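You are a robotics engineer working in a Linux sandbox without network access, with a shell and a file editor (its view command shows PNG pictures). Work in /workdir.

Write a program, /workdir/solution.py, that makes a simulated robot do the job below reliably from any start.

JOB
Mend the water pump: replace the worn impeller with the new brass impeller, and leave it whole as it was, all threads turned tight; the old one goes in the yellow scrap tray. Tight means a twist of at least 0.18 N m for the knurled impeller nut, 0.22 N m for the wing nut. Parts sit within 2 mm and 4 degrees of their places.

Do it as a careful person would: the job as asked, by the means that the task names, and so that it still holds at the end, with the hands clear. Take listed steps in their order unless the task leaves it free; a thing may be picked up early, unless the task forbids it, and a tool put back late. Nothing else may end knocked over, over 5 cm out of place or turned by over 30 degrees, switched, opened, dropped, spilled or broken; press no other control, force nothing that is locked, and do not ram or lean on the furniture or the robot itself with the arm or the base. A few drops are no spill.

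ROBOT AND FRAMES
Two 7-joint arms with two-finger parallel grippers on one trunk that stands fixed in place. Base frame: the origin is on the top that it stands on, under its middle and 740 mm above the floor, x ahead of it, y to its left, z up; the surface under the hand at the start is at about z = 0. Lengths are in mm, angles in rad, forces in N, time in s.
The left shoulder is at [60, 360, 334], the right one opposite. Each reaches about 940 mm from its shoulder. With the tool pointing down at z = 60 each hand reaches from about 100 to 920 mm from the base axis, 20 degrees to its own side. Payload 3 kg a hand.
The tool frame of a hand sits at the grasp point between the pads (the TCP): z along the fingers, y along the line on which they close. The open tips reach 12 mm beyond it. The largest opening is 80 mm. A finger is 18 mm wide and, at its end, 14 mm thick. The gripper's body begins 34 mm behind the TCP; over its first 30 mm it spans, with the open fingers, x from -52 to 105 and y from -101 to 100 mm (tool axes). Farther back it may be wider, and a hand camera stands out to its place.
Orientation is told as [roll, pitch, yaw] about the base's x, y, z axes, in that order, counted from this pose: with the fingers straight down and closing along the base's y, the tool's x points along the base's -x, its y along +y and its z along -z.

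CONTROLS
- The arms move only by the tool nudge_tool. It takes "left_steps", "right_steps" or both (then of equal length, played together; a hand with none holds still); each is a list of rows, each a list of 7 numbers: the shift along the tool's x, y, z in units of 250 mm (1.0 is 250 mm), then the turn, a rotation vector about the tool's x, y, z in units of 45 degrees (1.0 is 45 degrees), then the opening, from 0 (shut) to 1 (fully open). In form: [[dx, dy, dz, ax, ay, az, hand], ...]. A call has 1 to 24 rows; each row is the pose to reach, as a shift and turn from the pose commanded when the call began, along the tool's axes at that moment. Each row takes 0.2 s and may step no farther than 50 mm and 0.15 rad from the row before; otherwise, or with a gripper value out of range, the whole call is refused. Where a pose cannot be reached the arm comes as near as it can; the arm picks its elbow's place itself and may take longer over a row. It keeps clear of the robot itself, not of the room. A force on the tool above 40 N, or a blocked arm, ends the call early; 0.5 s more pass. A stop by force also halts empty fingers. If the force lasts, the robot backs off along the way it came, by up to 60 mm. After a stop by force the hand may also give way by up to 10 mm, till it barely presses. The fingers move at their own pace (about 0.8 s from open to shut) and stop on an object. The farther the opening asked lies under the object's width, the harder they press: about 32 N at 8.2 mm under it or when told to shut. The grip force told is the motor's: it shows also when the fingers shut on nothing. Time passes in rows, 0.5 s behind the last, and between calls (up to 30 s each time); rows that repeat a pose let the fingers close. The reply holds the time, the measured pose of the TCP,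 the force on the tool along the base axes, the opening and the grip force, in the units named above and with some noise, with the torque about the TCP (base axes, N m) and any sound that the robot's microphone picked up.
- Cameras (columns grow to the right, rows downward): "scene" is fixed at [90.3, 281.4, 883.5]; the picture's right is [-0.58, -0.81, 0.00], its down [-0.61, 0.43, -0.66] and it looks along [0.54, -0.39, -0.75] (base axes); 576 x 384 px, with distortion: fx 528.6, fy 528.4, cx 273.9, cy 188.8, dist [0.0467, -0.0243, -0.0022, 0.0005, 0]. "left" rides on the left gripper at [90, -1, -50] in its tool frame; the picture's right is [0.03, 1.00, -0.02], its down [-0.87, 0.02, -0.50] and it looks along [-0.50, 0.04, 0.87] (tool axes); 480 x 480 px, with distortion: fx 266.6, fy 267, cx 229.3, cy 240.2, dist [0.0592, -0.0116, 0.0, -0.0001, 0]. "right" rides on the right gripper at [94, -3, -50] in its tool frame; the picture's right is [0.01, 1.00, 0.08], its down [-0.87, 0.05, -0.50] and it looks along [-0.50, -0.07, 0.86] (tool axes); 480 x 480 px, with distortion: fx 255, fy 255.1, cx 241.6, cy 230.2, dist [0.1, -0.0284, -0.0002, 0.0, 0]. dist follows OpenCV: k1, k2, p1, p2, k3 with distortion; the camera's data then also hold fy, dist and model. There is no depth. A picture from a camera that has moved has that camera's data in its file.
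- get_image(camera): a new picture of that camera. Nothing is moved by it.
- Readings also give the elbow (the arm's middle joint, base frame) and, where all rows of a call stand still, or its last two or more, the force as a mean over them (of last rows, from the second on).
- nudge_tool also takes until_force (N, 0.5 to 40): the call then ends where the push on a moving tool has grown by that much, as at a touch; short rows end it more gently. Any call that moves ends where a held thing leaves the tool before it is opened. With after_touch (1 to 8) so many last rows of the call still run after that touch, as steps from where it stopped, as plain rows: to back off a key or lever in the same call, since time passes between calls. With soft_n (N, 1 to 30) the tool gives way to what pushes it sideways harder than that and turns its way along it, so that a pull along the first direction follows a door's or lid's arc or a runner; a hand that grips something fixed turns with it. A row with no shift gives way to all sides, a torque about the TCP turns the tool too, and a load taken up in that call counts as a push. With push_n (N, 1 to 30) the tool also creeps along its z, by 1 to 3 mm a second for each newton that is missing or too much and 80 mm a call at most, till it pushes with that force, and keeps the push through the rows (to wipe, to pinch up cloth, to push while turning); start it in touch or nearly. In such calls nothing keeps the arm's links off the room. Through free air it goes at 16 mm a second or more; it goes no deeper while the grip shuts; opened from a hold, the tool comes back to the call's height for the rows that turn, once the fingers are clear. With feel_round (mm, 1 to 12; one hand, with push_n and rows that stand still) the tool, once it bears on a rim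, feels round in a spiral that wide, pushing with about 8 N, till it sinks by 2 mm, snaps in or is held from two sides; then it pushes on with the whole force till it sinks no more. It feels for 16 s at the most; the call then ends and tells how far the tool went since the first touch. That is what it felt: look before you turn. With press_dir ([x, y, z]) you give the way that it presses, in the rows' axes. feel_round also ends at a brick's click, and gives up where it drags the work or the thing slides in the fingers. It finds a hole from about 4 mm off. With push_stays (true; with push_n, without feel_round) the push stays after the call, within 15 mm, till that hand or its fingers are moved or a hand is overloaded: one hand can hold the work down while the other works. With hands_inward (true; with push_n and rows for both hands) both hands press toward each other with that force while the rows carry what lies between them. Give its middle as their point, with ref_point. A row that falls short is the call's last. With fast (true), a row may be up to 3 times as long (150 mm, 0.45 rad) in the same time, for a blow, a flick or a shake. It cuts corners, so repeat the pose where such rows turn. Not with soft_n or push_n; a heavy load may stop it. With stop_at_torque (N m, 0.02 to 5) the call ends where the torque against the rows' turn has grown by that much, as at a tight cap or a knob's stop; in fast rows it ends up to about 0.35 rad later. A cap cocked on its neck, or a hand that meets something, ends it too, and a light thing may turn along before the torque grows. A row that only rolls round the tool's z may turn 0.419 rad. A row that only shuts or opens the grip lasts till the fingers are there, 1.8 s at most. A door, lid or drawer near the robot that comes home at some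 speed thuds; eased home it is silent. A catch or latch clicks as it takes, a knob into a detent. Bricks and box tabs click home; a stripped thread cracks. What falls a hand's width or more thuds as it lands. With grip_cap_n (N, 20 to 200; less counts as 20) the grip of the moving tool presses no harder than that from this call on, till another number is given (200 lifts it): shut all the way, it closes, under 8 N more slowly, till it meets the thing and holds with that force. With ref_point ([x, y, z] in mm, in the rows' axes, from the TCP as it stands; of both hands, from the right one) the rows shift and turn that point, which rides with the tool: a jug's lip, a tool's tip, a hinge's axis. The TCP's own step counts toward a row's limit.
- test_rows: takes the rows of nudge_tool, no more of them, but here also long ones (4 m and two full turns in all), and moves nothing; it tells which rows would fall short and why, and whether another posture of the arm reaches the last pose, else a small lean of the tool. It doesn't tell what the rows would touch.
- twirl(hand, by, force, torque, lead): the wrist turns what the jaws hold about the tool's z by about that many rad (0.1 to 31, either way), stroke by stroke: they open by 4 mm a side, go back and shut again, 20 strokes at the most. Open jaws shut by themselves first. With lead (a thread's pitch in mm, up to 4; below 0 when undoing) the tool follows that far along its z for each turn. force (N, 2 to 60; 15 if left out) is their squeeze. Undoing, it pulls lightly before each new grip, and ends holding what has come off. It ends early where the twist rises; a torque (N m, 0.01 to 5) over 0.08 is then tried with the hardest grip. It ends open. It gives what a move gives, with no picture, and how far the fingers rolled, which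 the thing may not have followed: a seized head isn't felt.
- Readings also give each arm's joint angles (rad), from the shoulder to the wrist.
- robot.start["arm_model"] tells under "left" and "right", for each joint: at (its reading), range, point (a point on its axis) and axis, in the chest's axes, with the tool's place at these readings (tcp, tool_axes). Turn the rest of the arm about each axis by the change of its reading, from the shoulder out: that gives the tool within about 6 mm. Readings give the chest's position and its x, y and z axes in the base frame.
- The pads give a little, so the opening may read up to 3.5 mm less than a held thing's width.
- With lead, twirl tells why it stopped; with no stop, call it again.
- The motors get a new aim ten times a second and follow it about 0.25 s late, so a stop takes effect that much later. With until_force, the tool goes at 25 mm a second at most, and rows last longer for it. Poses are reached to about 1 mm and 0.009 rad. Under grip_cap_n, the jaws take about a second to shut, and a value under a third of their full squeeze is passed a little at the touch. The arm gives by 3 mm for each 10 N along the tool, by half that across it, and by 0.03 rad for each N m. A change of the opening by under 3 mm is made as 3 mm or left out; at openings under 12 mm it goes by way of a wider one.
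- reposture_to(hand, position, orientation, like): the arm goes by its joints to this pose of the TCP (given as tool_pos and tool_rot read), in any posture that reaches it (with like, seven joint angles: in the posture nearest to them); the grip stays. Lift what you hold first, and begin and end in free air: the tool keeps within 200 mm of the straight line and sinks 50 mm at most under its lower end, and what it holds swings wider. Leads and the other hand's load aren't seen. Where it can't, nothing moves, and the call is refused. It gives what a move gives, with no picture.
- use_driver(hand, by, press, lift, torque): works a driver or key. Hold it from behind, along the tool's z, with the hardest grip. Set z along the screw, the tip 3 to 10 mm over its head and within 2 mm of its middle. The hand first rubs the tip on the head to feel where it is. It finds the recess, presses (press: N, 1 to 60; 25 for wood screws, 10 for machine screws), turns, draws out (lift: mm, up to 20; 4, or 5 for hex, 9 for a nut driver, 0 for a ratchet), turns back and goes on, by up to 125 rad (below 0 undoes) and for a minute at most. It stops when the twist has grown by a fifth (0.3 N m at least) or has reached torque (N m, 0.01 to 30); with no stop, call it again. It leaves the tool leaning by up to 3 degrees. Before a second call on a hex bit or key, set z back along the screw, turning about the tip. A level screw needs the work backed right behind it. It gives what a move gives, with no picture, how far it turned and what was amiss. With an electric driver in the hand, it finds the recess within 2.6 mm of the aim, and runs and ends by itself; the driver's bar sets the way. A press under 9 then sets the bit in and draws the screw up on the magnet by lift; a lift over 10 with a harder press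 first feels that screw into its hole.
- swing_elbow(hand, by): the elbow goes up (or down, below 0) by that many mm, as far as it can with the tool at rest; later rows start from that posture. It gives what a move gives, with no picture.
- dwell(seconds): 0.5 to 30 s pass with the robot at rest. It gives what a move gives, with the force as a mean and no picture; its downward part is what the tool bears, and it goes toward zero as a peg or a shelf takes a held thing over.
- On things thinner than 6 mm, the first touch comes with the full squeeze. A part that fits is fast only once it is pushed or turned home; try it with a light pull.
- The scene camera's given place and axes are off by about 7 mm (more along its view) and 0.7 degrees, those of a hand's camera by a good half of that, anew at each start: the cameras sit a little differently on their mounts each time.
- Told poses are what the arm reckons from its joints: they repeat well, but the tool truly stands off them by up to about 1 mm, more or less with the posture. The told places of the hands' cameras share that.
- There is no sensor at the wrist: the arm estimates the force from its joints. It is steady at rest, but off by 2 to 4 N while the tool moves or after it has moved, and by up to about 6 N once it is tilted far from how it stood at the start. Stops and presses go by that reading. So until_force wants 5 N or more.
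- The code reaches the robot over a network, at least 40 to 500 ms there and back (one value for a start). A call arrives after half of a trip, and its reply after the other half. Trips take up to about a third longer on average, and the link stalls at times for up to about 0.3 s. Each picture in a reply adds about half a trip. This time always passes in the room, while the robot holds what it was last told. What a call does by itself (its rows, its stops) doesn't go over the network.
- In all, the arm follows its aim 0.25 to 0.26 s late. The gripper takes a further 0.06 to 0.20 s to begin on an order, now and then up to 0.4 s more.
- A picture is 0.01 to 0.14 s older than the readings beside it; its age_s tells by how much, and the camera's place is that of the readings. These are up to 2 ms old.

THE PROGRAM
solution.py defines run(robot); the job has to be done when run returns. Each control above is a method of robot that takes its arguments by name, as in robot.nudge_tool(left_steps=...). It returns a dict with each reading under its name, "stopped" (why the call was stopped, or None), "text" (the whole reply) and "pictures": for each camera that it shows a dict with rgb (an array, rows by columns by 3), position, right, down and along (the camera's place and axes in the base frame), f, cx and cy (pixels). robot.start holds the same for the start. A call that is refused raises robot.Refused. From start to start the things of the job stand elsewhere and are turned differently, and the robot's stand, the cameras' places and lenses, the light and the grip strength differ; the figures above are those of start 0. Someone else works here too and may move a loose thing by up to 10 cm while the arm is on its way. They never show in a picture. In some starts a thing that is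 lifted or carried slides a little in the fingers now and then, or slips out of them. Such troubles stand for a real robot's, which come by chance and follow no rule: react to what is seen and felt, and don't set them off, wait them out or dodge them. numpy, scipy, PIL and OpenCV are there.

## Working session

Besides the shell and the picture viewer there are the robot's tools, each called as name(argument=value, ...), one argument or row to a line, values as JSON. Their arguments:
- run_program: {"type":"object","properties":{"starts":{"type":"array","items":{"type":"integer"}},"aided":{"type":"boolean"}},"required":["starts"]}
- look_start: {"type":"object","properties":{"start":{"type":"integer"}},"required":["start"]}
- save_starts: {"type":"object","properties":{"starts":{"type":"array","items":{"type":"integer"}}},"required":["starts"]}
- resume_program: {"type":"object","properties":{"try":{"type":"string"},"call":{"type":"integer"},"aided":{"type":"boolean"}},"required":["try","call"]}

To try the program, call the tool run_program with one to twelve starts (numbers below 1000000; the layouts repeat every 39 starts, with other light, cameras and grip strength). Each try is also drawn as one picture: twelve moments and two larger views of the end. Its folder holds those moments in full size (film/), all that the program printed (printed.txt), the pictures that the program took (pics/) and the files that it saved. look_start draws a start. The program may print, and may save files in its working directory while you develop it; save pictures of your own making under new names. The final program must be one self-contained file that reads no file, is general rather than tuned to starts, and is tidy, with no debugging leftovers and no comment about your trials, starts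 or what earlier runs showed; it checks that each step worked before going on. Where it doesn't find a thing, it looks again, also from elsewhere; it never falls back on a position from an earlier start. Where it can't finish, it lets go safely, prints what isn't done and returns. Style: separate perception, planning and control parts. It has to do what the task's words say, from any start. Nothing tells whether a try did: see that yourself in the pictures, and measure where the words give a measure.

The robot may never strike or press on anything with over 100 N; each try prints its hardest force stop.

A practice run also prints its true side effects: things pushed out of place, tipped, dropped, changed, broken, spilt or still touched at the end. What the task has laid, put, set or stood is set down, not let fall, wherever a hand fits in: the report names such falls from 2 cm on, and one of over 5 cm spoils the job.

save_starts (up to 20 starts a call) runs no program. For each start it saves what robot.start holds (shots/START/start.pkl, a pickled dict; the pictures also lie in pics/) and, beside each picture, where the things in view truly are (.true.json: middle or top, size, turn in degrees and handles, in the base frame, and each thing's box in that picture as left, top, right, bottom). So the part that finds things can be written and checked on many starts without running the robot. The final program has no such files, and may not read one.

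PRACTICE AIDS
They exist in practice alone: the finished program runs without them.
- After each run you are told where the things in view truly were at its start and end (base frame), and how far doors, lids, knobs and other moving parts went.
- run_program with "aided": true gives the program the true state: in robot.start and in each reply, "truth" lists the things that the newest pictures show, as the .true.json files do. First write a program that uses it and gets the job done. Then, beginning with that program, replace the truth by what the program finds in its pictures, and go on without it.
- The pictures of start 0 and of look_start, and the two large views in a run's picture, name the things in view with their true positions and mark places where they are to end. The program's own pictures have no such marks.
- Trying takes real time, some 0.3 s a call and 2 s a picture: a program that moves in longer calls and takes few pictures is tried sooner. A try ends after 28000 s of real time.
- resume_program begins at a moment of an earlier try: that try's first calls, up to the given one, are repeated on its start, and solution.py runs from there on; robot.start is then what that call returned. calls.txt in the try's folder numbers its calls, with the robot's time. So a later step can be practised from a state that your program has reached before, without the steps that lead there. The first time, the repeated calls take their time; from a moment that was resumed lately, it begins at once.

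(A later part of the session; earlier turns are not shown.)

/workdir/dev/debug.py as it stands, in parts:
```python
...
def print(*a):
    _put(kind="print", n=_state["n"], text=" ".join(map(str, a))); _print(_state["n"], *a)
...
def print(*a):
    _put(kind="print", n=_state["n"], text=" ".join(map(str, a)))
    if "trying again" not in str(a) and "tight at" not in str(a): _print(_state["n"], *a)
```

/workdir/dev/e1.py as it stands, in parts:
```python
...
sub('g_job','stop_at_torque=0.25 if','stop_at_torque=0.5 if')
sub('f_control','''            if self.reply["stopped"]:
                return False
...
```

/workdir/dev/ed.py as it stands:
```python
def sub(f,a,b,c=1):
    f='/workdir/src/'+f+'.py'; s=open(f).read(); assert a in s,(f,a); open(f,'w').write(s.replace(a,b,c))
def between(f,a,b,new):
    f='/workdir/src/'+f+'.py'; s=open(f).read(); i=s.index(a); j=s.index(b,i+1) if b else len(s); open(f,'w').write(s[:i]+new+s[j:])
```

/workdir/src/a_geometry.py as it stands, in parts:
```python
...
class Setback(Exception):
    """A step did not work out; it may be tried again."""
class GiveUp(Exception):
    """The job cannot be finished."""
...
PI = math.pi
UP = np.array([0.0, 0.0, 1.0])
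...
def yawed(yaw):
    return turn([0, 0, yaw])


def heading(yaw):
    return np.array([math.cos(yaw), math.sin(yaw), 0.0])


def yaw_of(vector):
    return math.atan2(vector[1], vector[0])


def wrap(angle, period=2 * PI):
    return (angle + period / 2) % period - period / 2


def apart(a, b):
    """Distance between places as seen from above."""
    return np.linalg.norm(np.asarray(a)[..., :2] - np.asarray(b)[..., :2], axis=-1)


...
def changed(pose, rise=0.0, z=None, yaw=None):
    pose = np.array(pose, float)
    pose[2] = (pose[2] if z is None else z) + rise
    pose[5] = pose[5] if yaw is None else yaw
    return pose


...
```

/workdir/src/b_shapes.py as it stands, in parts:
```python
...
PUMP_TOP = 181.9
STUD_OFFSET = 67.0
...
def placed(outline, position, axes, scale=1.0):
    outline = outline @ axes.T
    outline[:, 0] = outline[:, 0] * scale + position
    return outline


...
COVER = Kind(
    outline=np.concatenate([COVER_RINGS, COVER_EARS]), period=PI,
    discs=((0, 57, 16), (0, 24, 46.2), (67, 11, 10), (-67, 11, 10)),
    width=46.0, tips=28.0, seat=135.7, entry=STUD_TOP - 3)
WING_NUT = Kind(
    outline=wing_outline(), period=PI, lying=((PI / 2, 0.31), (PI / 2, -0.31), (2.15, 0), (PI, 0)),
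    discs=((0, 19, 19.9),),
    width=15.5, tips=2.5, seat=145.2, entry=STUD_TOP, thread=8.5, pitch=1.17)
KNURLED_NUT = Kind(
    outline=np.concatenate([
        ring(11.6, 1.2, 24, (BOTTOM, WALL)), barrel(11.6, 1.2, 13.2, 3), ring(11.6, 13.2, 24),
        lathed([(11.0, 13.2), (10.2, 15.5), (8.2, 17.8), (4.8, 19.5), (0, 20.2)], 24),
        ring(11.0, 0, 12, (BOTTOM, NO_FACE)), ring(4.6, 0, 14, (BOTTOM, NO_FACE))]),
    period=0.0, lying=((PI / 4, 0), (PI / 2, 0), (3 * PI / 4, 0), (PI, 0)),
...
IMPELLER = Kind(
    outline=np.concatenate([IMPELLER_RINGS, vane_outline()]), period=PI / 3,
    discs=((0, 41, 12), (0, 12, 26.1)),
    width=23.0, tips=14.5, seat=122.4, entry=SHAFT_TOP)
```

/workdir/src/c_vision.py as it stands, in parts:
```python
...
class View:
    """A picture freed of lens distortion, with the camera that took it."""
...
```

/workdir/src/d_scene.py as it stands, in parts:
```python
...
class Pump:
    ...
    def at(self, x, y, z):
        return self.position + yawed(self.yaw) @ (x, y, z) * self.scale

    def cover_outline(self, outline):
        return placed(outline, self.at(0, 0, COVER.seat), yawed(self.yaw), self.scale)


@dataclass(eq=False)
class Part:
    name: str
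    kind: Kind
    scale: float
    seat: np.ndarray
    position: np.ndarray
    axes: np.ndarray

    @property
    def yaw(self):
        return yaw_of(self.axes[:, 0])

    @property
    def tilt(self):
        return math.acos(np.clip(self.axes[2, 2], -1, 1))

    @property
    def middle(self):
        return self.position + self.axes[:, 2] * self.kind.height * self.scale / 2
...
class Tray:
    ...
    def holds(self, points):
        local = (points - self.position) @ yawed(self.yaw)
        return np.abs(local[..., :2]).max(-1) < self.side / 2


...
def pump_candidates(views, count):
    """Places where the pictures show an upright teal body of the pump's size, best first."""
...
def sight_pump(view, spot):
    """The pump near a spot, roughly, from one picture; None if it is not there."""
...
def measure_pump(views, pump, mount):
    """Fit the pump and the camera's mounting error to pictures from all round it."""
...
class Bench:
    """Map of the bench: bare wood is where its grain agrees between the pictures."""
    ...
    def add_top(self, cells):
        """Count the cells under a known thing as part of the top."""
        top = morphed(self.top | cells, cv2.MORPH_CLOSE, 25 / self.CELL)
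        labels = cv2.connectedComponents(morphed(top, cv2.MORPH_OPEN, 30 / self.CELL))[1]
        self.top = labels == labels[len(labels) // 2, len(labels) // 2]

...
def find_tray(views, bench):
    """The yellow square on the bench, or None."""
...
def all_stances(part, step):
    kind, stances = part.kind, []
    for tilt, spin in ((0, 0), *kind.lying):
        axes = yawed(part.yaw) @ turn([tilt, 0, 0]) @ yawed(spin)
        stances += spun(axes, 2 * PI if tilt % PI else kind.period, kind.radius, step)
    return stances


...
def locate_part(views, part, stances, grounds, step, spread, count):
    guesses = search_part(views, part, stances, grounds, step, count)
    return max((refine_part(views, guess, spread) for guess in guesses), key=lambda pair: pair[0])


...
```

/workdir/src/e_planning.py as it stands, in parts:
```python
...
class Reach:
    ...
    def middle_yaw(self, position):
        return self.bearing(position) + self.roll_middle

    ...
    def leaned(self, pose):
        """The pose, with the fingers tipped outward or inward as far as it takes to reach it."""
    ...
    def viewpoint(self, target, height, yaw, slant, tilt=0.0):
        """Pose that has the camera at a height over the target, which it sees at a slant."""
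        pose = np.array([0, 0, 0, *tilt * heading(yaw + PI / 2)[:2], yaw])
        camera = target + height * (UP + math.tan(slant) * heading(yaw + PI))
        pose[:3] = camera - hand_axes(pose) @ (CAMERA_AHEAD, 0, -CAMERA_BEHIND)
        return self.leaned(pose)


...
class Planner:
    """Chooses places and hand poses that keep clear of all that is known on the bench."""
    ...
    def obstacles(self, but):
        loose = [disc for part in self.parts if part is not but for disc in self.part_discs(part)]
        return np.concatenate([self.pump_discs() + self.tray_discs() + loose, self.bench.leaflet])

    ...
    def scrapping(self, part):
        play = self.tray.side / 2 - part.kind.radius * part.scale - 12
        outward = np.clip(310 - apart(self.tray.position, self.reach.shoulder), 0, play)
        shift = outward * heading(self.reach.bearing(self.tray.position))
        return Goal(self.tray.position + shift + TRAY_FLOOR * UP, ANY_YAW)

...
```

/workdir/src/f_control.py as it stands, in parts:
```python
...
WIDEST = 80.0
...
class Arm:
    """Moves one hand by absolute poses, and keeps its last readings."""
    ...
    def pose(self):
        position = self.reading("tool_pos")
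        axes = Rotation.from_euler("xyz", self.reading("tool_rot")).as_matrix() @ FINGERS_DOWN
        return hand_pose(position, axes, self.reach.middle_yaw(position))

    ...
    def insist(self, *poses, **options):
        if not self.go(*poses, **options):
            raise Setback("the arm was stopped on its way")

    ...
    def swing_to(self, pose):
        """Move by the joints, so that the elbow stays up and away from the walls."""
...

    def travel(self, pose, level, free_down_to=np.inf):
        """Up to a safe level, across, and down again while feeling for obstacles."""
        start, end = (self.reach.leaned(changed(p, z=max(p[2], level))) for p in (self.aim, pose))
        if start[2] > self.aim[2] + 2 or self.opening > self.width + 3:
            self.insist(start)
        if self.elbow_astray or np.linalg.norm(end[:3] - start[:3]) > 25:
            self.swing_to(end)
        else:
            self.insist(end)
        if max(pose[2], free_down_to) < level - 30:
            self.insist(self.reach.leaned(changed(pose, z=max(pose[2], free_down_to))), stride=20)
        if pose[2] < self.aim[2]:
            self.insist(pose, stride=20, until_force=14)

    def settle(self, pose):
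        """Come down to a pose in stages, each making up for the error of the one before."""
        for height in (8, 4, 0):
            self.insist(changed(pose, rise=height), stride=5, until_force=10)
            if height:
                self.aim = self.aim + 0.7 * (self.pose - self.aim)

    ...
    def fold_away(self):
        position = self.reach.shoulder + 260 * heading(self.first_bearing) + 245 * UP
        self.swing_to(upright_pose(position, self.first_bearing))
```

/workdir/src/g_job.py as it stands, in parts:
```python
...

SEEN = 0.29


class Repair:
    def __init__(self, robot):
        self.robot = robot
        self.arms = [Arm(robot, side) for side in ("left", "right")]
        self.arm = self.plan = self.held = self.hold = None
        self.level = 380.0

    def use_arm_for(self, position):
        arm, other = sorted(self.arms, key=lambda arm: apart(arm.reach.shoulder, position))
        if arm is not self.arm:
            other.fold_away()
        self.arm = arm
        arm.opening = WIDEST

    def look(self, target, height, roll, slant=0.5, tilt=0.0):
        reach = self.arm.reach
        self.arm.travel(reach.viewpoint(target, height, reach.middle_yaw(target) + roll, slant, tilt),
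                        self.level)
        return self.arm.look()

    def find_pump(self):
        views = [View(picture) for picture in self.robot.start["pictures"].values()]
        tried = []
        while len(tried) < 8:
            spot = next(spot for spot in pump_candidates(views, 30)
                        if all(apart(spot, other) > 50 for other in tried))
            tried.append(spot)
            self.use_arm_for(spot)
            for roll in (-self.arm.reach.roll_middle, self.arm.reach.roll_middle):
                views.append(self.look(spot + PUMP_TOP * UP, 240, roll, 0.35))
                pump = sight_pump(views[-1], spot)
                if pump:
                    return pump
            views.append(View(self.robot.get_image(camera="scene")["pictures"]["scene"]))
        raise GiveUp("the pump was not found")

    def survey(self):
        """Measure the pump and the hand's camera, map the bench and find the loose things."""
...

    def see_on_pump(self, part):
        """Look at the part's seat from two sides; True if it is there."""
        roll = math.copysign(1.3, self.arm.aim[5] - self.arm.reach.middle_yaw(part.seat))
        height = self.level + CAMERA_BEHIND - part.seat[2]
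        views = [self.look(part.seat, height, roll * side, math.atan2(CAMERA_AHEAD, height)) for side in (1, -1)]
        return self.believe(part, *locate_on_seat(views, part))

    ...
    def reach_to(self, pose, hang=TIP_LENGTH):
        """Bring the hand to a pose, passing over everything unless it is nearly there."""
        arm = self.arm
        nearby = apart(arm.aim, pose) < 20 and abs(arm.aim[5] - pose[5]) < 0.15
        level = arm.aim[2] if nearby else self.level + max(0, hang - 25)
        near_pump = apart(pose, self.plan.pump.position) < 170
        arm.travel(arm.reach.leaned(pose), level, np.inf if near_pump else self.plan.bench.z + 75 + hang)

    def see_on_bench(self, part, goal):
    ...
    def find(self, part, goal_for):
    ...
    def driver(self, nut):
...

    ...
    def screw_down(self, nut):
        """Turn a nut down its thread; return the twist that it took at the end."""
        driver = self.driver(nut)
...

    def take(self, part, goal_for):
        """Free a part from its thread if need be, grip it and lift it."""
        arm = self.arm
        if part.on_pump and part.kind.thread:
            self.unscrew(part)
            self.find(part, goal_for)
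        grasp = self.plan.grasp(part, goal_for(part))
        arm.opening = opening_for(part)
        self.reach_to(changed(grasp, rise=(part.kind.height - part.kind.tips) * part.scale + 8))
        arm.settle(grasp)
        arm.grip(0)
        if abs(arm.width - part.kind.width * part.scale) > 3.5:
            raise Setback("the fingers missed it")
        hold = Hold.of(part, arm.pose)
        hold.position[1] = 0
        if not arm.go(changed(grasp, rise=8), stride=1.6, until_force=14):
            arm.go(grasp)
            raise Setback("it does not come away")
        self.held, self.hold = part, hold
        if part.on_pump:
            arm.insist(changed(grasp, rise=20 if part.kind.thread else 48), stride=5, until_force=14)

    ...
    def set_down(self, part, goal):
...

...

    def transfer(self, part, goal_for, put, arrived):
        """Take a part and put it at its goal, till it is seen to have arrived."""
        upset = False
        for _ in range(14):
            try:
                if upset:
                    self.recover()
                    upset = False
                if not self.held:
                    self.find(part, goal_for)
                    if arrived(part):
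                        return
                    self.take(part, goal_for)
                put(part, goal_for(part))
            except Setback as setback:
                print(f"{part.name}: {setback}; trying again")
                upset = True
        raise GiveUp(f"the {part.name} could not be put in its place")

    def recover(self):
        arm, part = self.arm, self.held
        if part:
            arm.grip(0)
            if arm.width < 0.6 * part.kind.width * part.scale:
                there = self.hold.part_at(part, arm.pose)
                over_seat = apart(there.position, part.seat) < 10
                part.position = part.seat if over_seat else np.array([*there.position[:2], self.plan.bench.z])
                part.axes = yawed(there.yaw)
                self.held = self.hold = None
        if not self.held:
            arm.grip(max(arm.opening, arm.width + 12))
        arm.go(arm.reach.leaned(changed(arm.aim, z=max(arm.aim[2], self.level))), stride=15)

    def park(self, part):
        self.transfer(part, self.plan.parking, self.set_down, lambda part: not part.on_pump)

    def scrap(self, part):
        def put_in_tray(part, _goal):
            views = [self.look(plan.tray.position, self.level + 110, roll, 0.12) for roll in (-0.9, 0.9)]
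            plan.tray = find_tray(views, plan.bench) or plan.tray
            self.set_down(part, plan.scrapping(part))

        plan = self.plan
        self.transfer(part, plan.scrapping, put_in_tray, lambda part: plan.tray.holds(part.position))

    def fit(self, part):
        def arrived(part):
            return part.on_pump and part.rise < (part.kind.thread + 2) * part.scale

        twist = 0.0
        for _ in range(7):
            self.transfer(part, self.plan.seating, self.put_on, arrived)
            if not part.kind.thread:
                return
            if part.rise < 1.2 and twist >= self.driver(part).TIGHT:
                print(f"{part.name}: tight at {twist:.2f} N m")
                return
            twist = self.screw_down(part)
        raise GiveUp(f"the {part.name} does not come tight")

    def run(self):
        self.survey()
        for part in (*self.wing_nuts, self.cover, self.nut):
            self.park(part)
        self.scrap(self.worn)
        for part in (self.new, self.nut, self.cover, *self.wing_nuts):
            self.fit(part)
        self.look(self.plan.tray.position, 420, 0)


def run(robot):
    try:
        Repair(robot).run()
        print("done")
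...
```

```bash
kill -- -$(cat /tmp/bash_jobs.1000/f9e29e06fc85/pid); cd /workdir; cat dev/env.py dev/debug.py dev/build.sh dev/ed.py dev/t_stray.py dev/x_drop.py; ls runs | tail -30
```

```text
import sys,glob,pickle,time
sys.path.insert(0,'/workdir/dev')
from mont import mont
for f in sorted(glob.glob('/workdir/src/*.py')): exec(compile(open(f).read(),f,'exec'),globals())
np.set_printoptions(suppress=True,precision=2,linewidth=220)
def load(f,mount=None):
    r=pickle.load(open(f,'rb')); v=View(list(r['pictures'].values())[0]); v.truth=r.get('truth'); v.tool=r.get('tool'); v.rec=r
    if v.tool: v.pose=hand_pose(v.tool[0],v.tool[1],0); v.hide_fingers(v.pose,v.tool[2])
    if mount is None: mount=r.get('mount')
    if mount is not None: v.correct(mount)
    return v
def rgb(v): return (np.exp(v.tone)-25).round().clip(0,255).astype(np.uint8)
def draw(v,o,k=500,box=None,col=(255,0,0)):
    px,n,seen=v.edges_of(o)
    im=rgb(v); im[v.valid==0]=im[v.valid==0]*.7
    c=(px.max(0)+px.min(0))/2; h=int(box or (px.max(0)-px.min(0)).max()*.6+5)
    M=np.array([[k/2/h,0,k/2-c[0]*k/2/h],[0,k/2/h,k/2-c[1]*k/2/h]])
    im=cv2.warpAffine(im,M,(k,k),flags=cv2.INTER_CUBIC)
    for p in px[seen]: cv2.circle(im,tuple(int(round(a)) for a in M@[*p,1]),1,col,-1)
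    return im
def TT(v,n,near=None):
    ts=[t for t in v.truth if n in t['name']]
    if not ts: return None
    near=v.tool[0] if near is None else near
    return min(ts,key=lambda t:np.linalg.norm(np.array(t['centre'])-near))
from lg import records,tr,foot
np.set_printoptions(suppress=True,precision=2,linewidth=220)
def view_of(r):
    p=dict(list(r['pics'].values())[0]); p['rgb']=cv2.imdecode(p['png'],1); v=View(p)
    if r['kw']['camera']!='scene': v.correct(r['mount']); v.hide_fingers(r['pose'],r['width'])
    v.rec=r; v.truth=r['rep'].get('truth'); v.pose=r['pose']; v.n=r['n']; return v
def pics(R,word=None): return [r for r in R if r['kind']=='call' and r['name']=='get_image' and (word is None or word in r['stack'])]
def pump_of(R):
    d,m=[r for r in R if r['kind']=='see' and r['name']=='measure_pump'][-1]['result']; return Pump(**d),m
def kind_of(name): return WING_NUT if 'wing' in name else KNURLED_NUT if 'knurled' in name else COVER if 'cover' in name else IMPELLER
def part_of(d): return Part(d['name'],kind_of(d['name']),d['scale'],d['seat'],d['position'],d['axes'])
def start_of(R): return [r for r in R if r['kind']=='start'][0]['rep']
def survey_views(R):
    pump,m=pump_of(R); V=[]
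    for r in pics(R,'survey')[-10:]: r['mount']=m; V.append(view_of(r))
    return V
def planner_of(R,n=10**9):
    pump,m=pump_of(R); V=survey_views(R); b=Bench(V,pump); tray=find_tray(V[:6],b); P={}
    for r in R:
        if r['kind']=='see' and r['n']<=n and r['name']=='locate_part' and r['result'][0]>.25 and 'check_hold' not in r['stack']: P[r['result'][1]['name']]=part_of(r['result'][1])
    b.add_top(tray.holds(b.places)|(apart(b.places,P['brass impeller'].position)<50))
    return Planner(Reach(start_of(R),V[0].rec['side']),pump,b,tray,list(P.values())),P
def drops(pat='026*'):
    for d in sorted(glob.glob('/workdir/runs/'+pat)):
        R=records(d); P=pics(R,'dropped'); seen=[]
        for k in range(len(P)//4):
            V=[view_of(r) for r in P[4*k:4*k+4]]; name=['first wing nut','second wing nut','knurled nut'][k]
            ts=[t for v in V[::-1] for t in v.truth if t['name']==('wing nut' if k<2 else 'knurled impeller nut') and all(apart(t['centre'],o)>8 for o in seen) and (k or t['centre'][2]<100) and t['centre'][2]>-50]
            if ts: seen.append(ts[0]['centre']); yield d,R,name,V,ts[0]


# ---- development harness ----
import pickle as _pk, sys as _sys, time as _time, traceback as _tb
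_log = open("log.pkl", "wb")
_state = {"n": 0, "job": None}
def _put(**k):
    _pk.dump(k, _log); _log.flush()
def _stack():
    f = _sys._getframe(2); out = []
    while f:
        if f.f_globals is globals() and not f.f_code.co_name.startswith(("<", "_")): out.append(f.f_code.co_name)
        f = f.f_back
    return [n for n in out[::-1] if n not in ("run", "play", "go", "insist", "transfer", "command")]
class _Proxy:
    def __init__(s, r): s._r = r; s.start = r.start; s.Refused = r.Refused
    def __getattr__(s, name):
        def _call(**kw):
            rep = getattr(s._r, name)(**kw); _state["n"] += 1; j = _state["job"]
            slim = {k: v for k, v in rep.items() if k != "pictures"}
            pics = {c: {k: v for k, v in p.items() if k != "rgb"} for c, p in (rep.get("pictures") or {}).items()}
            for c, p in (rep.get("pictures") or {}).items(): pics[c]["png"] = cv2.imencode(".png", np.asarray(p["rgb"], np.uint8))[1]
            arm = j and j.arm
            _put(kind="call", n=_state["n"], name=name, kw=kw, rep=slim, pics=pics, stack=_stack(), cpu=_time.process_time(),
                 side=arm and arm.side, pose=arm and arm.pose, width=arm and arm.width, mount=arm and arm.mount,
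                 held=j and j.held and j.held.name, hold=j and j.hold and (j.hold.position.copy(), j.hold.axes.copy()))
            return rep
        return _call
def _wrap(name):
    f = globals()[name]
    def _g(*a, **k):
        r = f(*a, **k)
        def flat(x):
            if isinstance(x, Part): return dict(name=x.name, position=x.position, axes=x.axes, seat=x.seat, scale=x.scale)
            if isinstance(x, (Pump, Tray, Hold)): return dict(vars(x))
            if isinstance(x, (tuple, list)): return [flat(y) for y in x]
            return x if isinstance(x, (float, int, np.ndarray, np.floating, str, type(None))) else None
        _put(kind="see", n=_state["n"], name=name, result=flat(r), args=flat(a), stack=_stack())
        return r
    globals()[name] = _g
for _n in ("sight_pump", "measure_pump", "find_tray", "locate_part", "locate_in_hand", "locate_loose"):
    if _n in globals(): _wrap(_n)
_init = Repair.__init__
def _init2(s, r): _init(s, r); _state["job"] = s
Repair.__init__ = _init2
_print = print
def print(*a):
    _put(kind="print", n=_state["n"], text=" ".join(map(str, a))); _print(_state["n"], *a)
_run = run
def run(robot):
    _put(kind="start", rep={k: v for k, v in robot.start.items() if k != "pictures"})
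    try: _run(_Proxy(robot))
    except Exception as e: print("CRASH", repr(e)[:200], [f"{f.name}:{f.lineno}" for f in _tb.extract_tb(e.__traceback__)[-4:]])
    j = _state["job"]
    if j and j.plan: _put(kind="bench", top=np.packbits(j.plan.bench.top), shape=j.plan.bench.top.shape, wood=j.plan.bench.wood, standing=j.plan.bench.leaflet)
def print(*a):
    _put(kind="print", n=_state["n"], text=" ".join(map(str, a)))
    if "trying again" not in str(a) and "tight at" not in str(a): _print(_state["n"], *a)
#!/bin/bash
cd /workdir
if [ "$1" = final ]; then cat src/*.py > solution.py; else cat src/*.py dev/debug.py $1 > solution.py; fi
python3 -m py_compile solution.py && wc -l solution.py
python3 dev/names.py
def sub(f,a,b,c=1):
    f='/workdir/src/'+f+'.py'; s=open(f).read(); assert a in s,(f,a); open(f,'w').write(s.replace(a,b,c))
def between(f,a,b,new):
    f='/workdir/src/'+f+'.py'; s=open(f).read(); i=s.index(a); j=s.index(b,i+1) if b else len(s); open(f,'w').write(s[:i]+new+s[j:])
from env import *
ims=[]; half=int(sys.argv[1])
for i,(d,R,name,V,t) in enumerate(drops()):
    if i%2!=half: continue
    t0=time.time(); pump,m=pump_of(R); c=np.array(t['centre']); part=Part(name,kind_of(name),pump.scale,c,c,np.eye(3))
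    top=grid(pump.position,80*pump.scale,3).reshape(-1,3)
    if 'wing' in name: top=np.concatenate([top[apart(top,pump.position)<78*pump.scale]+z*pump.scale*UP for z in (145,150,156)])
    else: top=np.concatenate([top[apart(top,pump.position)<42*pump.scale]+z*pump.scale*UP for z in (126,131,136)])
    s1=locate_part(V,part,all_stances(part,3),top,3,(3,3,3),8)
    body=np.array([pump.at(*(r*heading(k*PI/6)+z*UP)) for k in range(12) for r,z in ((48,10),(58,112),(58,148),(24,182))])
    for v in V: v.valid[v.covered_by(body)]=0
    g=grid(np.r_[np.mean([v.position for v in V],0)[:2],pump.position[2]],220,3.5).reshape(-1,3)
    busy=np.array([np.where(v.shows(g+9*UP),nearest(blurred(np.linalg.norm(v.grain,axis=2),7),v.project(g+9*UP)),np.nan) for v in V])
    ok=(np.isfinite(busy).sum(0)>=2); b=np.where(ok,np.nanmean(np.where(ok,busy,0),0),0); bt=b[apart(g,c).argmin()]
    g=g[b>.08]
    s2=locate_part(V,part,all_stances(part,3.5),g,3.5,(3,3,3),12)
    s3=locate_part(V,part,all_stances(part,2),grid(c-10*UP,4,2).reshape(-1,3),2,(3,3,3),4) if c[2]<60 else (0,part)
    f=lambda s:'%.2f e%3.0f t%3.0f'%(s[0],np.linalg.norm(s[1].middle-c),np.degrees(s[1].tilt))
    print(d[-2:],name[:5],'z%3.0f t%3.0f'%(c[2],t['tilt']),'| top',f(s1),'| ground',f(s2),'| true',f(s3),'views',sum(v.shows(c) for v in V),'busy %.2f'%bt,len(g),'%.0fs'%(time.time()-t0),flush=True)

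def _exp(self):
    rng=np.random.default_rng(int(abs(self.robot.start['left_tool_pos'][0])*10))
    self.survey(); arm=self.arm
    for part in (*self.wing_nuts,self.cover,self.nut):
        if part is self.cover:
            self.park(part); continue
        self.find(part,self.plan.parking); self.take(part,self.plan.parking)
        spot=self.plan.parking(part).position
        if part is self.wing_nuts[0]:
            p=upright_pose(spot+self.level*UP,arm.reach.middle_yaw(spot)); p[3:5]=rng.normal(size=2)*.35
            arm.travel(p,self.level)
        else:
            p=changed(arm.aim,z=self.level+rng.uniform(-15,15)); p[:2]+=rng.normal(size=2)*4
            arm.go(arm.reach.leaned(p))
        there=arm.aim[:3]*[1,1,0]+self.plan.bench.z*UP
        try: arm.grip(arm.width+8)
        except Setback: pass
        arm.grip(80); self.held=self.hold=None
        for roll in (-2.2,-.75,.75,2.2):
            def dropped(): return self.look(there,self.level+CAMERA_BEHIND+30,roll,0.42)
            dropped()
        ts=[t for t in arm.robot.get_image(camera='scene')['truth']+arm.reply['truth'] if part.name[-7:] in t['name'] or ('knurled' in part.name and 'knurled' in t['name'])]
        ts=[t for t in ts if all(apart(t['centre'],o.position)>12 or abs(t['centre'][2]-o.position[2])>25 for o in self.wing_nuts if o is not part)]
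        if ts:
            t=ts[0]; part.position=np.array([*t['centre'][:2],t['foot_top_z'][0]])
            _print(part.name[:6],((part.position-self.plan.pump.position)@yawed(self.plan.pump.yaw)/part.scale).round(),'off',apart(there,part.position).round(),t['tilt'],'%.1f'%((t['centre'][2]-t['foot_top_z'][0])/part.scale))
        else: _print(part.name,'lost'); part.position=there
Repair.run=_exp
020_start2
020_start8
021_start12
022_start8
023_start8
024_start8
025_start11
025_start12
025_start13
025_start2
025_start23
025_start29
025_start3
025_start32
025_start34
025_start36
025_start4
025_start6
026_start0
026_start1
026_start10
026_start14
026_start15
026_start16
026_start18
026_start19
026_start27
026_start5
026_start7
026_start9
```

```bash
cd /workdir/dev; cat lg.py summ.py names.py; cat slips.py | head -40
```

```text
"""python3 dev/lg.py RUNDIR [from to] : compact call log"""
import sys,pickle,glob,numpy as np
from scipy.spatial.transform import Rotation
np.set_printoptions(suppress=True,precision=1,linewidth=250)
def records(d):
    if not d.startswith('/'): d=glob.glob('/workdir/runs/'+d)[0]
    out=[]
    with open(d+'/log.pkl','rb') as f:
        while 1:
            try: out.append(pickle.load(f))
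            except Exception: return out
NAMES={'first wing nut':'wing nut','second wing nut':'wing nut','cover':'pump inlet cover','knurled nut':'knurled impeller nut','worn impeller':'worn impeller','brass impeller':'new brass impeller'}
def tr(truth,name,p):
    ts=[t for t in truth or [] if t['name']==NAMES.get(name,name)]
    return min(ts,key=lambda t:np.linalg.norm(np.array(t['centre'])-p)) if ts else None
def foot(t): return np.r_[t['centre'][:2],t['foot_top_z'][0]]
def extra(rep): return [x[:150] for x in rep.get('text','').split('\n') if x and not x.startswith(('left_','right_','chest','time_s','stops so far')) and 'joints allow' not in x]
def lines(R):
    truth=None
    for r in R:
        if r['kind']=='call':
            rep=r['rep']; truth=rep.get('truth',truth); s=r['side']
            if r['name']=='get_image': yield r['n'],'pic',f"{r['n']} PIC {'/'.join(r['stack'])}"; continue
            if s is None: continue
            p=np.array(rep[s+'_tool_pos']); h=''
            if r['held']:
                t=tr(truth,r['held'],p)
                if t: h=f"HELD {(t['centre']-p)@Rotation.from_euler('xyz',rep[s+'_tool_rot']).as_matrix()@np.diag([-1,1,-1.])} tilt {t['tilt']}"
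            elif 'spin' in r['stack'] or 'screw_tight' in r['stack']:
                ts=[t for t in truth or [] if 'nut' in t['name']]
                if ts: t=min(ts,key=lambda t:np.linalg.norm(np.array(t['centre'])-p)); h=f"nut {t['centre']} y{t['yaw']} t{t['tilt']}"
            yield r['n'],('stop' if extra(rep) else 'call'),f"{r['n']} t{rep['time_s']:.0f} {'/'.join(r['stack'][-3:])} {p} {' '.join('%.3f'%a for a in rep[s+'_tool_rot'])} F{np.array(rep[s+'_force']).round()} Mz{rep[s+'_moment'][2]} w{rep[s+'_width']} g{rep[s+'_finger_force']:.0f} {h} {' | '.join(x.replace('the force on the tool changed by as much as was asked','TOUCH').split('; the commanded')[0] for x in extra(rep))}"
        elif r['kind']=='print': yield r['n'],'print',f"{r['n']} PRINT {r['text']}"
        elif r['kind']=='see':
            res=r['result']
            if r['name'].startswith('locate') and res and res[1]:
                sc,p=res; t=tr(truth,p['name'],p['position']); per=60 if 'impeller' in p['name'] else 180
                e=f"err {p['position']-foot(t)} dyaw {(np.degrees(np.arctan2(p['axes'][1,0],p['axes'][0,0]))-t['yaw']+per/2)%per-per/2:.1f} tilt {np.degrees(np.arccos(min(1,p['axes'][2,2]))):.0f}/{t['tilt']}" if t else ''
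                yield r['n'],'see',f"{r['n']} SEE {r['stack'][-1]} {p['name']} {sc:.2f} {p['position']} rise {(p['position']-p['seat'])[2]:.1f} {e}"
            else: yield r['n'],'see',f"{r['n']} SEE {r['name']} {res}"
if __name__=='__main__':
    a=sys.argv; R=records(a[1])
    if len(a)>3:
        for n,k,l in lines(R):
            if int(a[2])<=n<=int(a[3]): print(l)
    else:
        for n,k,l in lines(R):
            if k in (a[2].split(',') if len(a)>2 else ('see','print','stop')): print(l)
import json,glob,pickle,numpy as np
for s in range(40):
    th={}
    for c in ['scene','left','right']:
        for t in json.load(open(f'shots/{s}/pics/000_{c}.true.json'))['things']:
            th[t['name']]=t
    st=pickle.load(open(f'shots/{s}/start.pkl','rb'))
    c=th['pump inlet cover']; 
    f=lambda n: (str([int(v) for v in th[n]['centre'][:2]])+' y%d'%th[n]['yaw']+' t%d'%th[n]['tilt']) if n in th else '-'
    print(s,'P',f('pump inlet cover'),int(c['size'][0]),'I',f('new brass impeller'),'T',f('yellow scrap tray'),'L',f('leaflet'),[k for k in th if k not in('pump inlet cover','new brass impeller','yellow scrap tray','leaflet','pan','wing nut','knurled impeller nut')])
"""undefined global names in solution.py"""
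import dis,builtins,types
src=open('/workdir/solution.py').read().split('# ---- development harness')[0]; g={'__name__':'__main__'}; code=compile(src,'solution','exec'); exec(code,g)
used=set()
def walk(c):
    for i in dis.get_instructions(c):
        if i.opname.startswith('LOAD_') and isinstance(i.argval,str) and i.opname!='LOAD_CONST': used.add(i.argval)
        if i.opname=='LOAD_GLOBAL' and i.argval not in g and not hasattr(builtins,i.argval): print('UNDEFINED',i.argval,c.co_name)
    for k in c.co_consts:
        if isinstance(k,types.CodeType): walk(k)
walk(code)
un=[n for n in g if n not in used and not n.startswith('__') and n!='run']+[f'{k}.{m}' for k,v in g.items() if isinstance(v,type) and v.__module__=='__main__' for m in vars(v) if not m.startswith('__') and m not in used]
if un: print('unused',un)
from lg import *
for d in sum([sorted(glob.glob('/workdir/runs/'+a)) for a in sys.argv[1:]],[]):
    C=[r for r in records(d) if r['kind']=='call']
    for i,r in enumerate(C):
        if 'left the tool' in str(r['rep'].get('stopped')) and r['held']:
            s=r['side']; p=np.array(r['rep'][s+'_tool_pos']); t=None
            for q in C[i+2:i+16]:
                if q['name']=='get_image' and not t: t=tr(q['rep'].get('truth'),r['held'],p)
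            print(d[-11:],r['n'],r['held'],'/'.join(r['stack'][:6]),p,t and (t['centre'],t['tilt']))
```

```bash
cd /workdir; python3 dev/summ.py; ls shots | wc -l; cd dev; python3 lg.py 025_start32 print,see,stop | cut -c1-330 | head -20; python3 lg.py 025_start3 print | cut -c1-200 | head
```

```text
0 P [705, -5] y-170 t0 156 I [545, 60] y98 t0 T [431, -86] y-154 t0 L [700, -284] y-169 t0 []
1 P [704, -174] y-178 t0 178 I [357, -73] y-156 t0 T [432, -258] y167 t0 L [704, -451] y-176 t0 []
2 P [722, -37] y-172 t0 155 I [663, 116] y20 t0 T - L [856, -308] y-175 t0 []
3 P [719, -71] y-168 t0 163 I [769, 87] y-75 t0 T [434, -82] y149 t0 L [798, -276] y-174 t0 []
4 P [685, -92] y-171 t0 174 I [359, -50] y-98 t0 T - L - []
5 P [757, 337] y-145 t0 174 I [562, 323] y83 t0 T [574, 99] y-127 t0 L - []
6 P [705, -71] y-173 t0 178 I [457, 12] y57 t0 T - L - []
7 P [714, 52] y-166 t0 175 I [473, 116] y-10 t0 T - L [816, -214] y-170 t0 []
8 P [739, -4] y-170 t0 170 I [471, 48] y-100 t0 T [552, -94] y-176 t0 L - []
9 P [706, -111] y-177 t0 171 I [453, -13] y-28 t0 T [383, -200] y-176 t0 L [779, -361] y-174 t0 []
10 P [712, 17] y-167 t0 157 I [507, 29] y72 t0 T - L - []
11 P [712, -21] y-167 t0 179 I [569, -4] y179 t0 T - L [761, -296] y-168 t0 []
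12 P [615, -292] y172 t0 162 I [420, -165] y85 t0 T [320, -337] y-178 t0 L [569, -562] y175 t0 []
13 P [681, -153] y-178 t0 177 I [661, 7] y-18 t0 T [398, -169] y-165 t0 L [606, -432] y-179 t0 []
14 P [614, -257] y178 t0 176 I [513, -112] y175 t0 T - L [663, -516] y-180 t0 []
15 P [617, -107] y-179 t0 176 I [471, 21] y-13 t0 T - L [665, -373] y-173 t0 []
16 P [607, -156] y176 t0 172 I [449, -65] y99 t0 T - L [549, -431] y176 t0 []
17 P [763, 354] y-145 t0 161 I [520, 326] y-15 t0 T - L - []
18 P [646, -198] y178 t0 153 I [554, -81] y93 t0 T [367, -218] y173 t0 L [551, -475] y178 t0 []
19 P [644, -238] y176 t0 159 I [507, -145] y-12 t0 T - L - []
20 P [617, -260] y179 t0 153 I [463, -134] y53 t0 T - L [527, -540] y177 t0 []
21 P [677, -209] y178 t0 166 I [648, -46] y137 t0 T - L [561, -420] y177 t0 []
22 P [720, -116] y-178 t0 156 I [569, -40] y95 t0 T [456, -325] y174 t0 L - []
23 P [768, 231] y-150 t0 159 I [577, 289] y83 t0 T - L - []
24 P [649, -245] y179 t0 167 I [512, -145] y16 t0 T - L [633, -514] y178 t0 []
25 P [738, -57] y-166 t0 172 I [632, 55] y-35 t0 T [447, -146] y-142 t0 L [785, -339] y-169 t0 []
26 P [732, -46] y-173 t0 178 I [489, 51] y-109 t0 T - L [734, -324] y-173 t0 []
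27 P [754, 374] y-144 t0 157 I [565, 377] y121 t0 T - L - []
28 P [746, 279] y-148 t0 164 I [464, 222] y110 t0 T - L - []
29 P [648, -254] y176 t0 178 I [344, -108] y149 t0 T [363, -287] y-178 t0 L [676, -520] y172 t0 []
30 P [768, 289] y-149 t0 165 I [553, 308] y-23 t0 T [531, 109] y-157 t0 L - []
31 P [712, -7] y-168 t0 172 I [509, 81] y108 t0 T [449, -174] y164 t0 L [822, -190] y-161 t0 []
32 P [183, 42] y-97 t0 159 I [13, -146] y-71 t0 T [242, -232] y-83 t0 L [448, 88] y-96 t0 []
33 P [624, -244] y176 t0 160 I [555, -108] y144 t0 T [413, -267] y29 t0 L [544, -525] y175 t0 []
34 P [725, -21] y-171 t0 180 I [521, 56] y-33 t0 T - L [815, -252] y-173 t0 []
35 P [643, -222] y-177 t0 166 I [341, -84] y-5 t0 T [432, -234] y-167 t0 L [615, -504] y-176 t0 []
36 P [662, -223] y177 t0 172 I [403, -75] y-6 t0 T [352, -297] y146 t0 L [670, -486] y178 t0 []
37 P [621, -195] y-178 t0 170 I [441, -98] y10 t0 T [377, -335] y-157 t0 L - []
38 P [643, -246] y175 t0 166 I [388, -126] y-49 t0 T [336, -287] y173 t0 L [698, -473] y162 t0 []
39 P [705, -5] y-170 t0 156 I [545, 60] y98 t0 T - L [700, -284] y-169 t0 []
40
4 SEE sight_pump {'position': array([178.2,  46.1,  -0.2]), 'yaw': np.float64(1.44), 'scale': np.float64(0.9901355014736646)}
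4 PRINT CRASH Setback('the arm refused a move (it found no way there; nothing moved)') ['look:1136', 'travel:990', 'swing_to:978', 'command:941']
329 PRINT brass impeller: the hand cannot get at the brass impeller; trying again
331 PRINT brass impeller: the hand cannot get at the brass impeller; trying again
333 PRINT brass impeller: the hand cannot get at the brass impeller; trying again
335 PRINT brass impeller: the hand cannot get at the brass impeller; trying again
337 PRINT brass impeller: the hand cannot get at the brass impeller; trying again
339 PRINT brass impeller: the hand cannot get at the brass impeller; trying again
341 PRINT brass impeller: the hand cannot get at the brass impeller; trying again
343 PRINT brass impeller: the hand cannot get at the brass impeller; trying again
345 PRINT brass impeller: the hand cannot get at the brass impeller; trying again
347 PRINT brass impeller: the hand cannot get at the brass impeller; trying again
```

```bash
cd /workdir/dev; python3 - <<'EOF'
from ed import *
between('f_control','    def travel(self','    def settle','''    def travel(self, pose, level, free_down_to=np.inf):
        """Up to a safe level, across, and down again while feeling for obstacles."""
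        start, end = (self.reach.leaned(changed(p, z=max(p[2], level))) for p in (self.aim, pose))
        if start[2] > self.aim[2] + 2 or self.opening > self.width + 3:
            self.insist(start, stride=25)
        if self.opening and (self.elbow_astray or np.linalg.norm(end[:3] - start[:3]) > 25):
            self.swing_to(end)
        else:
            if self.elbow_astray:
                self.swing_to(start)
            self.insist(end, stride=25)
        if max(pose[2], free_down_to) < level - 30:
            self.insist(self.reach.leaned(changed(pose, z=max(pose[2], free_down_to))), stride=20)
        if pose[2] < self.aim[2]:
            self.insist(pose, stride=20, until_force=14)

''')
between('g_job','SEEN = 0.29','    def see_on_pump','''SEEN = 0.29


class Repair:
    def __init__(self, robot):
        self.robot = robot
        self.arms = [Arm(robot, side) for side in ("left", "right")]
        self.arm = self.plan = self.held = self.hold = None
        self.level = 380.0

    def use(self, arm):
        if arm is not self.arm:
            next(other for other in self.arms if other is not arm).fold_away()
        self.arm = arm
        arm.opening = WIDEST

    def nearest_arm(self, position):
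        return min(self.arms, key=lambda arm: apart(arm.reach.shoulder, position))

    def look(self, target, height, roll, slant=0.5, tilt=0.0):
        reach = self.arm.reach
        self.arm.travel(reach.viewpoint(target, height, reach.middle_yaw(target) + roll, slant, tilt),
                        self.level)
        return self.arm.look()

    def find_pump(self):
        views = [View(picture) for picture in self.robot.start["pictures"].values()]
        tried = []
        while len(tried) < 8:
            spot = next(spot for spot in pump_candidates(views, 30)
                        if all(apart(spot, other) > 50 for other in tried))
            tried.append(spot)
            self.use(self.nearest_arm(spot))
            for roll in (-self.arm.reach.roll_middle, self.arm.reach.roll_middle):
                views.append(self.look(spot + PUMP_TOP * UP, 240, roll, 0.35))
                pump = sight_pump(views[-1], spot)
                if pump:
                    return pump
            views.append(View(self.robot.get_image(camera="scene")["pictures"]["scene"]))
        raise GiveUp("the pump was not found")

    def circle(self, pump):
        """Look at the pump from all round; measure it and the hand's camera."""
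        arm = self.arm
        way = np.sign(arm.reach.roll_middle)
        self.level = 330.0
        middle = pump.position - 150 * heading(yaw_of(pump.position))
        wide = [self.look(middle, 380 + 35 * (k % 2), way * roll, 0.52 - 0.45 * (k % 2), 0.45 * (k % 2))
                for k, roll in enumerate(np.linspace(-2.2, 2.2, 6))]
        pump, mount = measure_pump(wide, pump, arm.mount)
        self.level = pump.at(0, 0, PUMP_TOP)[2] + 40
        close = [self.look(pump.at(0, 0, PUMP_TOP), 120 - 25 * (k % 2), way * roll, 0.55 + 0.15 * (k % 2))
                 for k, roll in enumerate(np.linspace(2.2, -2.2, 4))]
        pump, arm.mount = measure_pump(wide + close, pump, mount)
        return pump, wide, close

    def survey(self):
        """Measure the pump, map the bench and find the loose things."""
        pump = self.find_pump()
        self.use(self.nearest_arm(max((pump.at(x, 0, 0) for x in (-STUD_OFFSET, STUD_OFFSET)), key=np.linalg.norm)))
        pump, wide, close = self.circle(pump)
        bench = Bench(wide + close, pump)

        def part(name, kind, x=0.0):
            seat = pump.at(x, 0, kind.seat)
            return Part(name, kind, pump.scale, seat, seat, yawed(pump.yaw))

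        self.wing_nuts = [part("first wing nut", WING_NUT, -STUD_OFFSET),
                          part("second wing nut", WING_NUT, STUD_OFFSET)]
        self.cover, self.nut = part("cover", COVER), part("knurled nut", KNURLED_NUT)
        self.worn, new = part("worn impeller", IMPELLER), part("brass impeller", IMPELLER)
        tray = find_tray(wide, bench)
        score, self.new = locate_part(wide[1::2], new, all_stances(new, 3), bench.covered, 3, (3, 3, 1), 4)
        if not tray or score < 0.42:
            raise Setback("the brass impeller is not in sight" if tray else "the scrap tray is not in sight")
        bench.add_top(tray.holds(bench.places) | (apart(bench.places, self.new.position) < 50))
        parts = [*self.wing_nuts, self.cover, self.nut, self.worn, self.new]
        self.plan = Planner(self.arm.reach, pump, bench, tray, parts)
        return True

''')
sub('g_job',"if abs(arm.width - part.kind.width * part.scale) > 3.5:","if abs(arm.width / (part.kind.width * part.scale) - 1) > 0.2:")
between('g_job','    def transfer(self','    def recover','''    def transfer(self, part, goal_for, put, arrived):
        """True if a part is seen at its goal; else take it and put it there."""
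        if not self.held:
            self.find(part, goal_for)
            if arrived(part):
                return True
            self.take(part, goal_for)
        put(part, goal_for(part))
        return False

''')
between('g_job','    def park(self',None,'''    def park(self, part):
        return self.transfer(part, self.plan.parking, self.set_down, lambda part: not part.on_pump)

    def scrap(self, part):
        def put_in_tray(part, _goal):
            views = [self.look(plan.tray.position, self.level + 110, roll, 0.12) for roll in (-0.9, 0.9)]
            plan.tray = find_tray(views, plan.bench) or plan.tray
            self.set_down(part, plan.scrapping(part))

        plan = self.plan
        return self.transfer(part, plan.scrapping, put_in_tray, lambda part: plan.tray.holds(part.position))

    def fit(self, part):
        if not self.transfer(part, self.plan.seating, self.put_on, self.plan.pump.bears):
            return False
        if not part.kind.thread:
            return True
        if part.rise < 1.2 and part.twist >= self.driver(part).TIGHT:
            print(f"{part.name}: tight at {part.twist:.2f} N m")
            return True
        part.twist = self.screw_down(part)
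        return False

    def pursue(self, step, *parts, tries=20):
        """Repeat a step till it finds nothing left to do; after a setback, get clear first."""
        trouble = None
        for _ in range(tries):
            try:
                if trouble:
                    self.recover()
                trouble = None
                if step(*parts):
                    return
            except Setback as setback:
                trouble = setback
                print(f"{setback}; trying again")
        raise GiveUp(trouble or "it did not come right")

    def run(self):
        self.pursue(self.survey, tries=3)
        for part in (*self.wing_nuts, self.cover, self.nut):
            self.pursue(self.park, part)
        self.pursue(self.scrap, self.worn)
        for part in (self.new, self.nut, self.cover, *self.wing_nuts):
            self.pursue(self.fit, part)
        self.look(self.plan.tray.position, 420, 0)


def run(robot):
    try:
        Repair(robot).run()
        print("done")
    except GiveUp as reason:
        print(f"not done: {reason}")
''')
sub('d_scene','''        return placed(outline, self.at(0, 0, COVER.seat), yawed(self.yaw), self.scale)
''','''        return placed(outline, self.at(0, 0, COVER.seat), yawed(self.yaw), self.scale)

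    def bears(self, part):
        """Whether a part sits on its seat or, if it is a nut, on its thread."""
        square = part.kind is not COVER or abs(wrap(part.yaw - self.yaw, PI)) < 0.06
        return square and part.on_pump and part.rise < (part.kind.thread + 2) * part.scale
''')
sub('d_scene','''    axes: np.ndarray

    @property
    def yaw''','''    axes: np.ndarray
    twist: float = 0.0

    @property
    def yaw''')
sub('g_job','''        level = arm.aim[2] if nearby else self.level + max(0, hang - 25)
        near_pump = apart(pose, self.plan.pump.position) < 170
        arm.travel(arm.reach.leaned(pose), level, np.inf if near_pump else self.plan.bench.z + 75 + hang)
''','''        pose = arm.reach.leaned(pose)
        if nearby:
            arm.insist(arm.reach.leaned(changed(pose, z=max(pose[2], arm.aim[2]))), pose, stride=20, until_force=14)
        elif apart(pose, self.plan.pump.position) < 170:
            arm.travel(pose, self.level + max(0, hang - 25))
        else:
            arm.travel(pose, self.level + max(0, hang - 25), self.plan.bench.z + 75 + hang)
''')
EOF
./build.sh
```

```text
1546 solution.py
```

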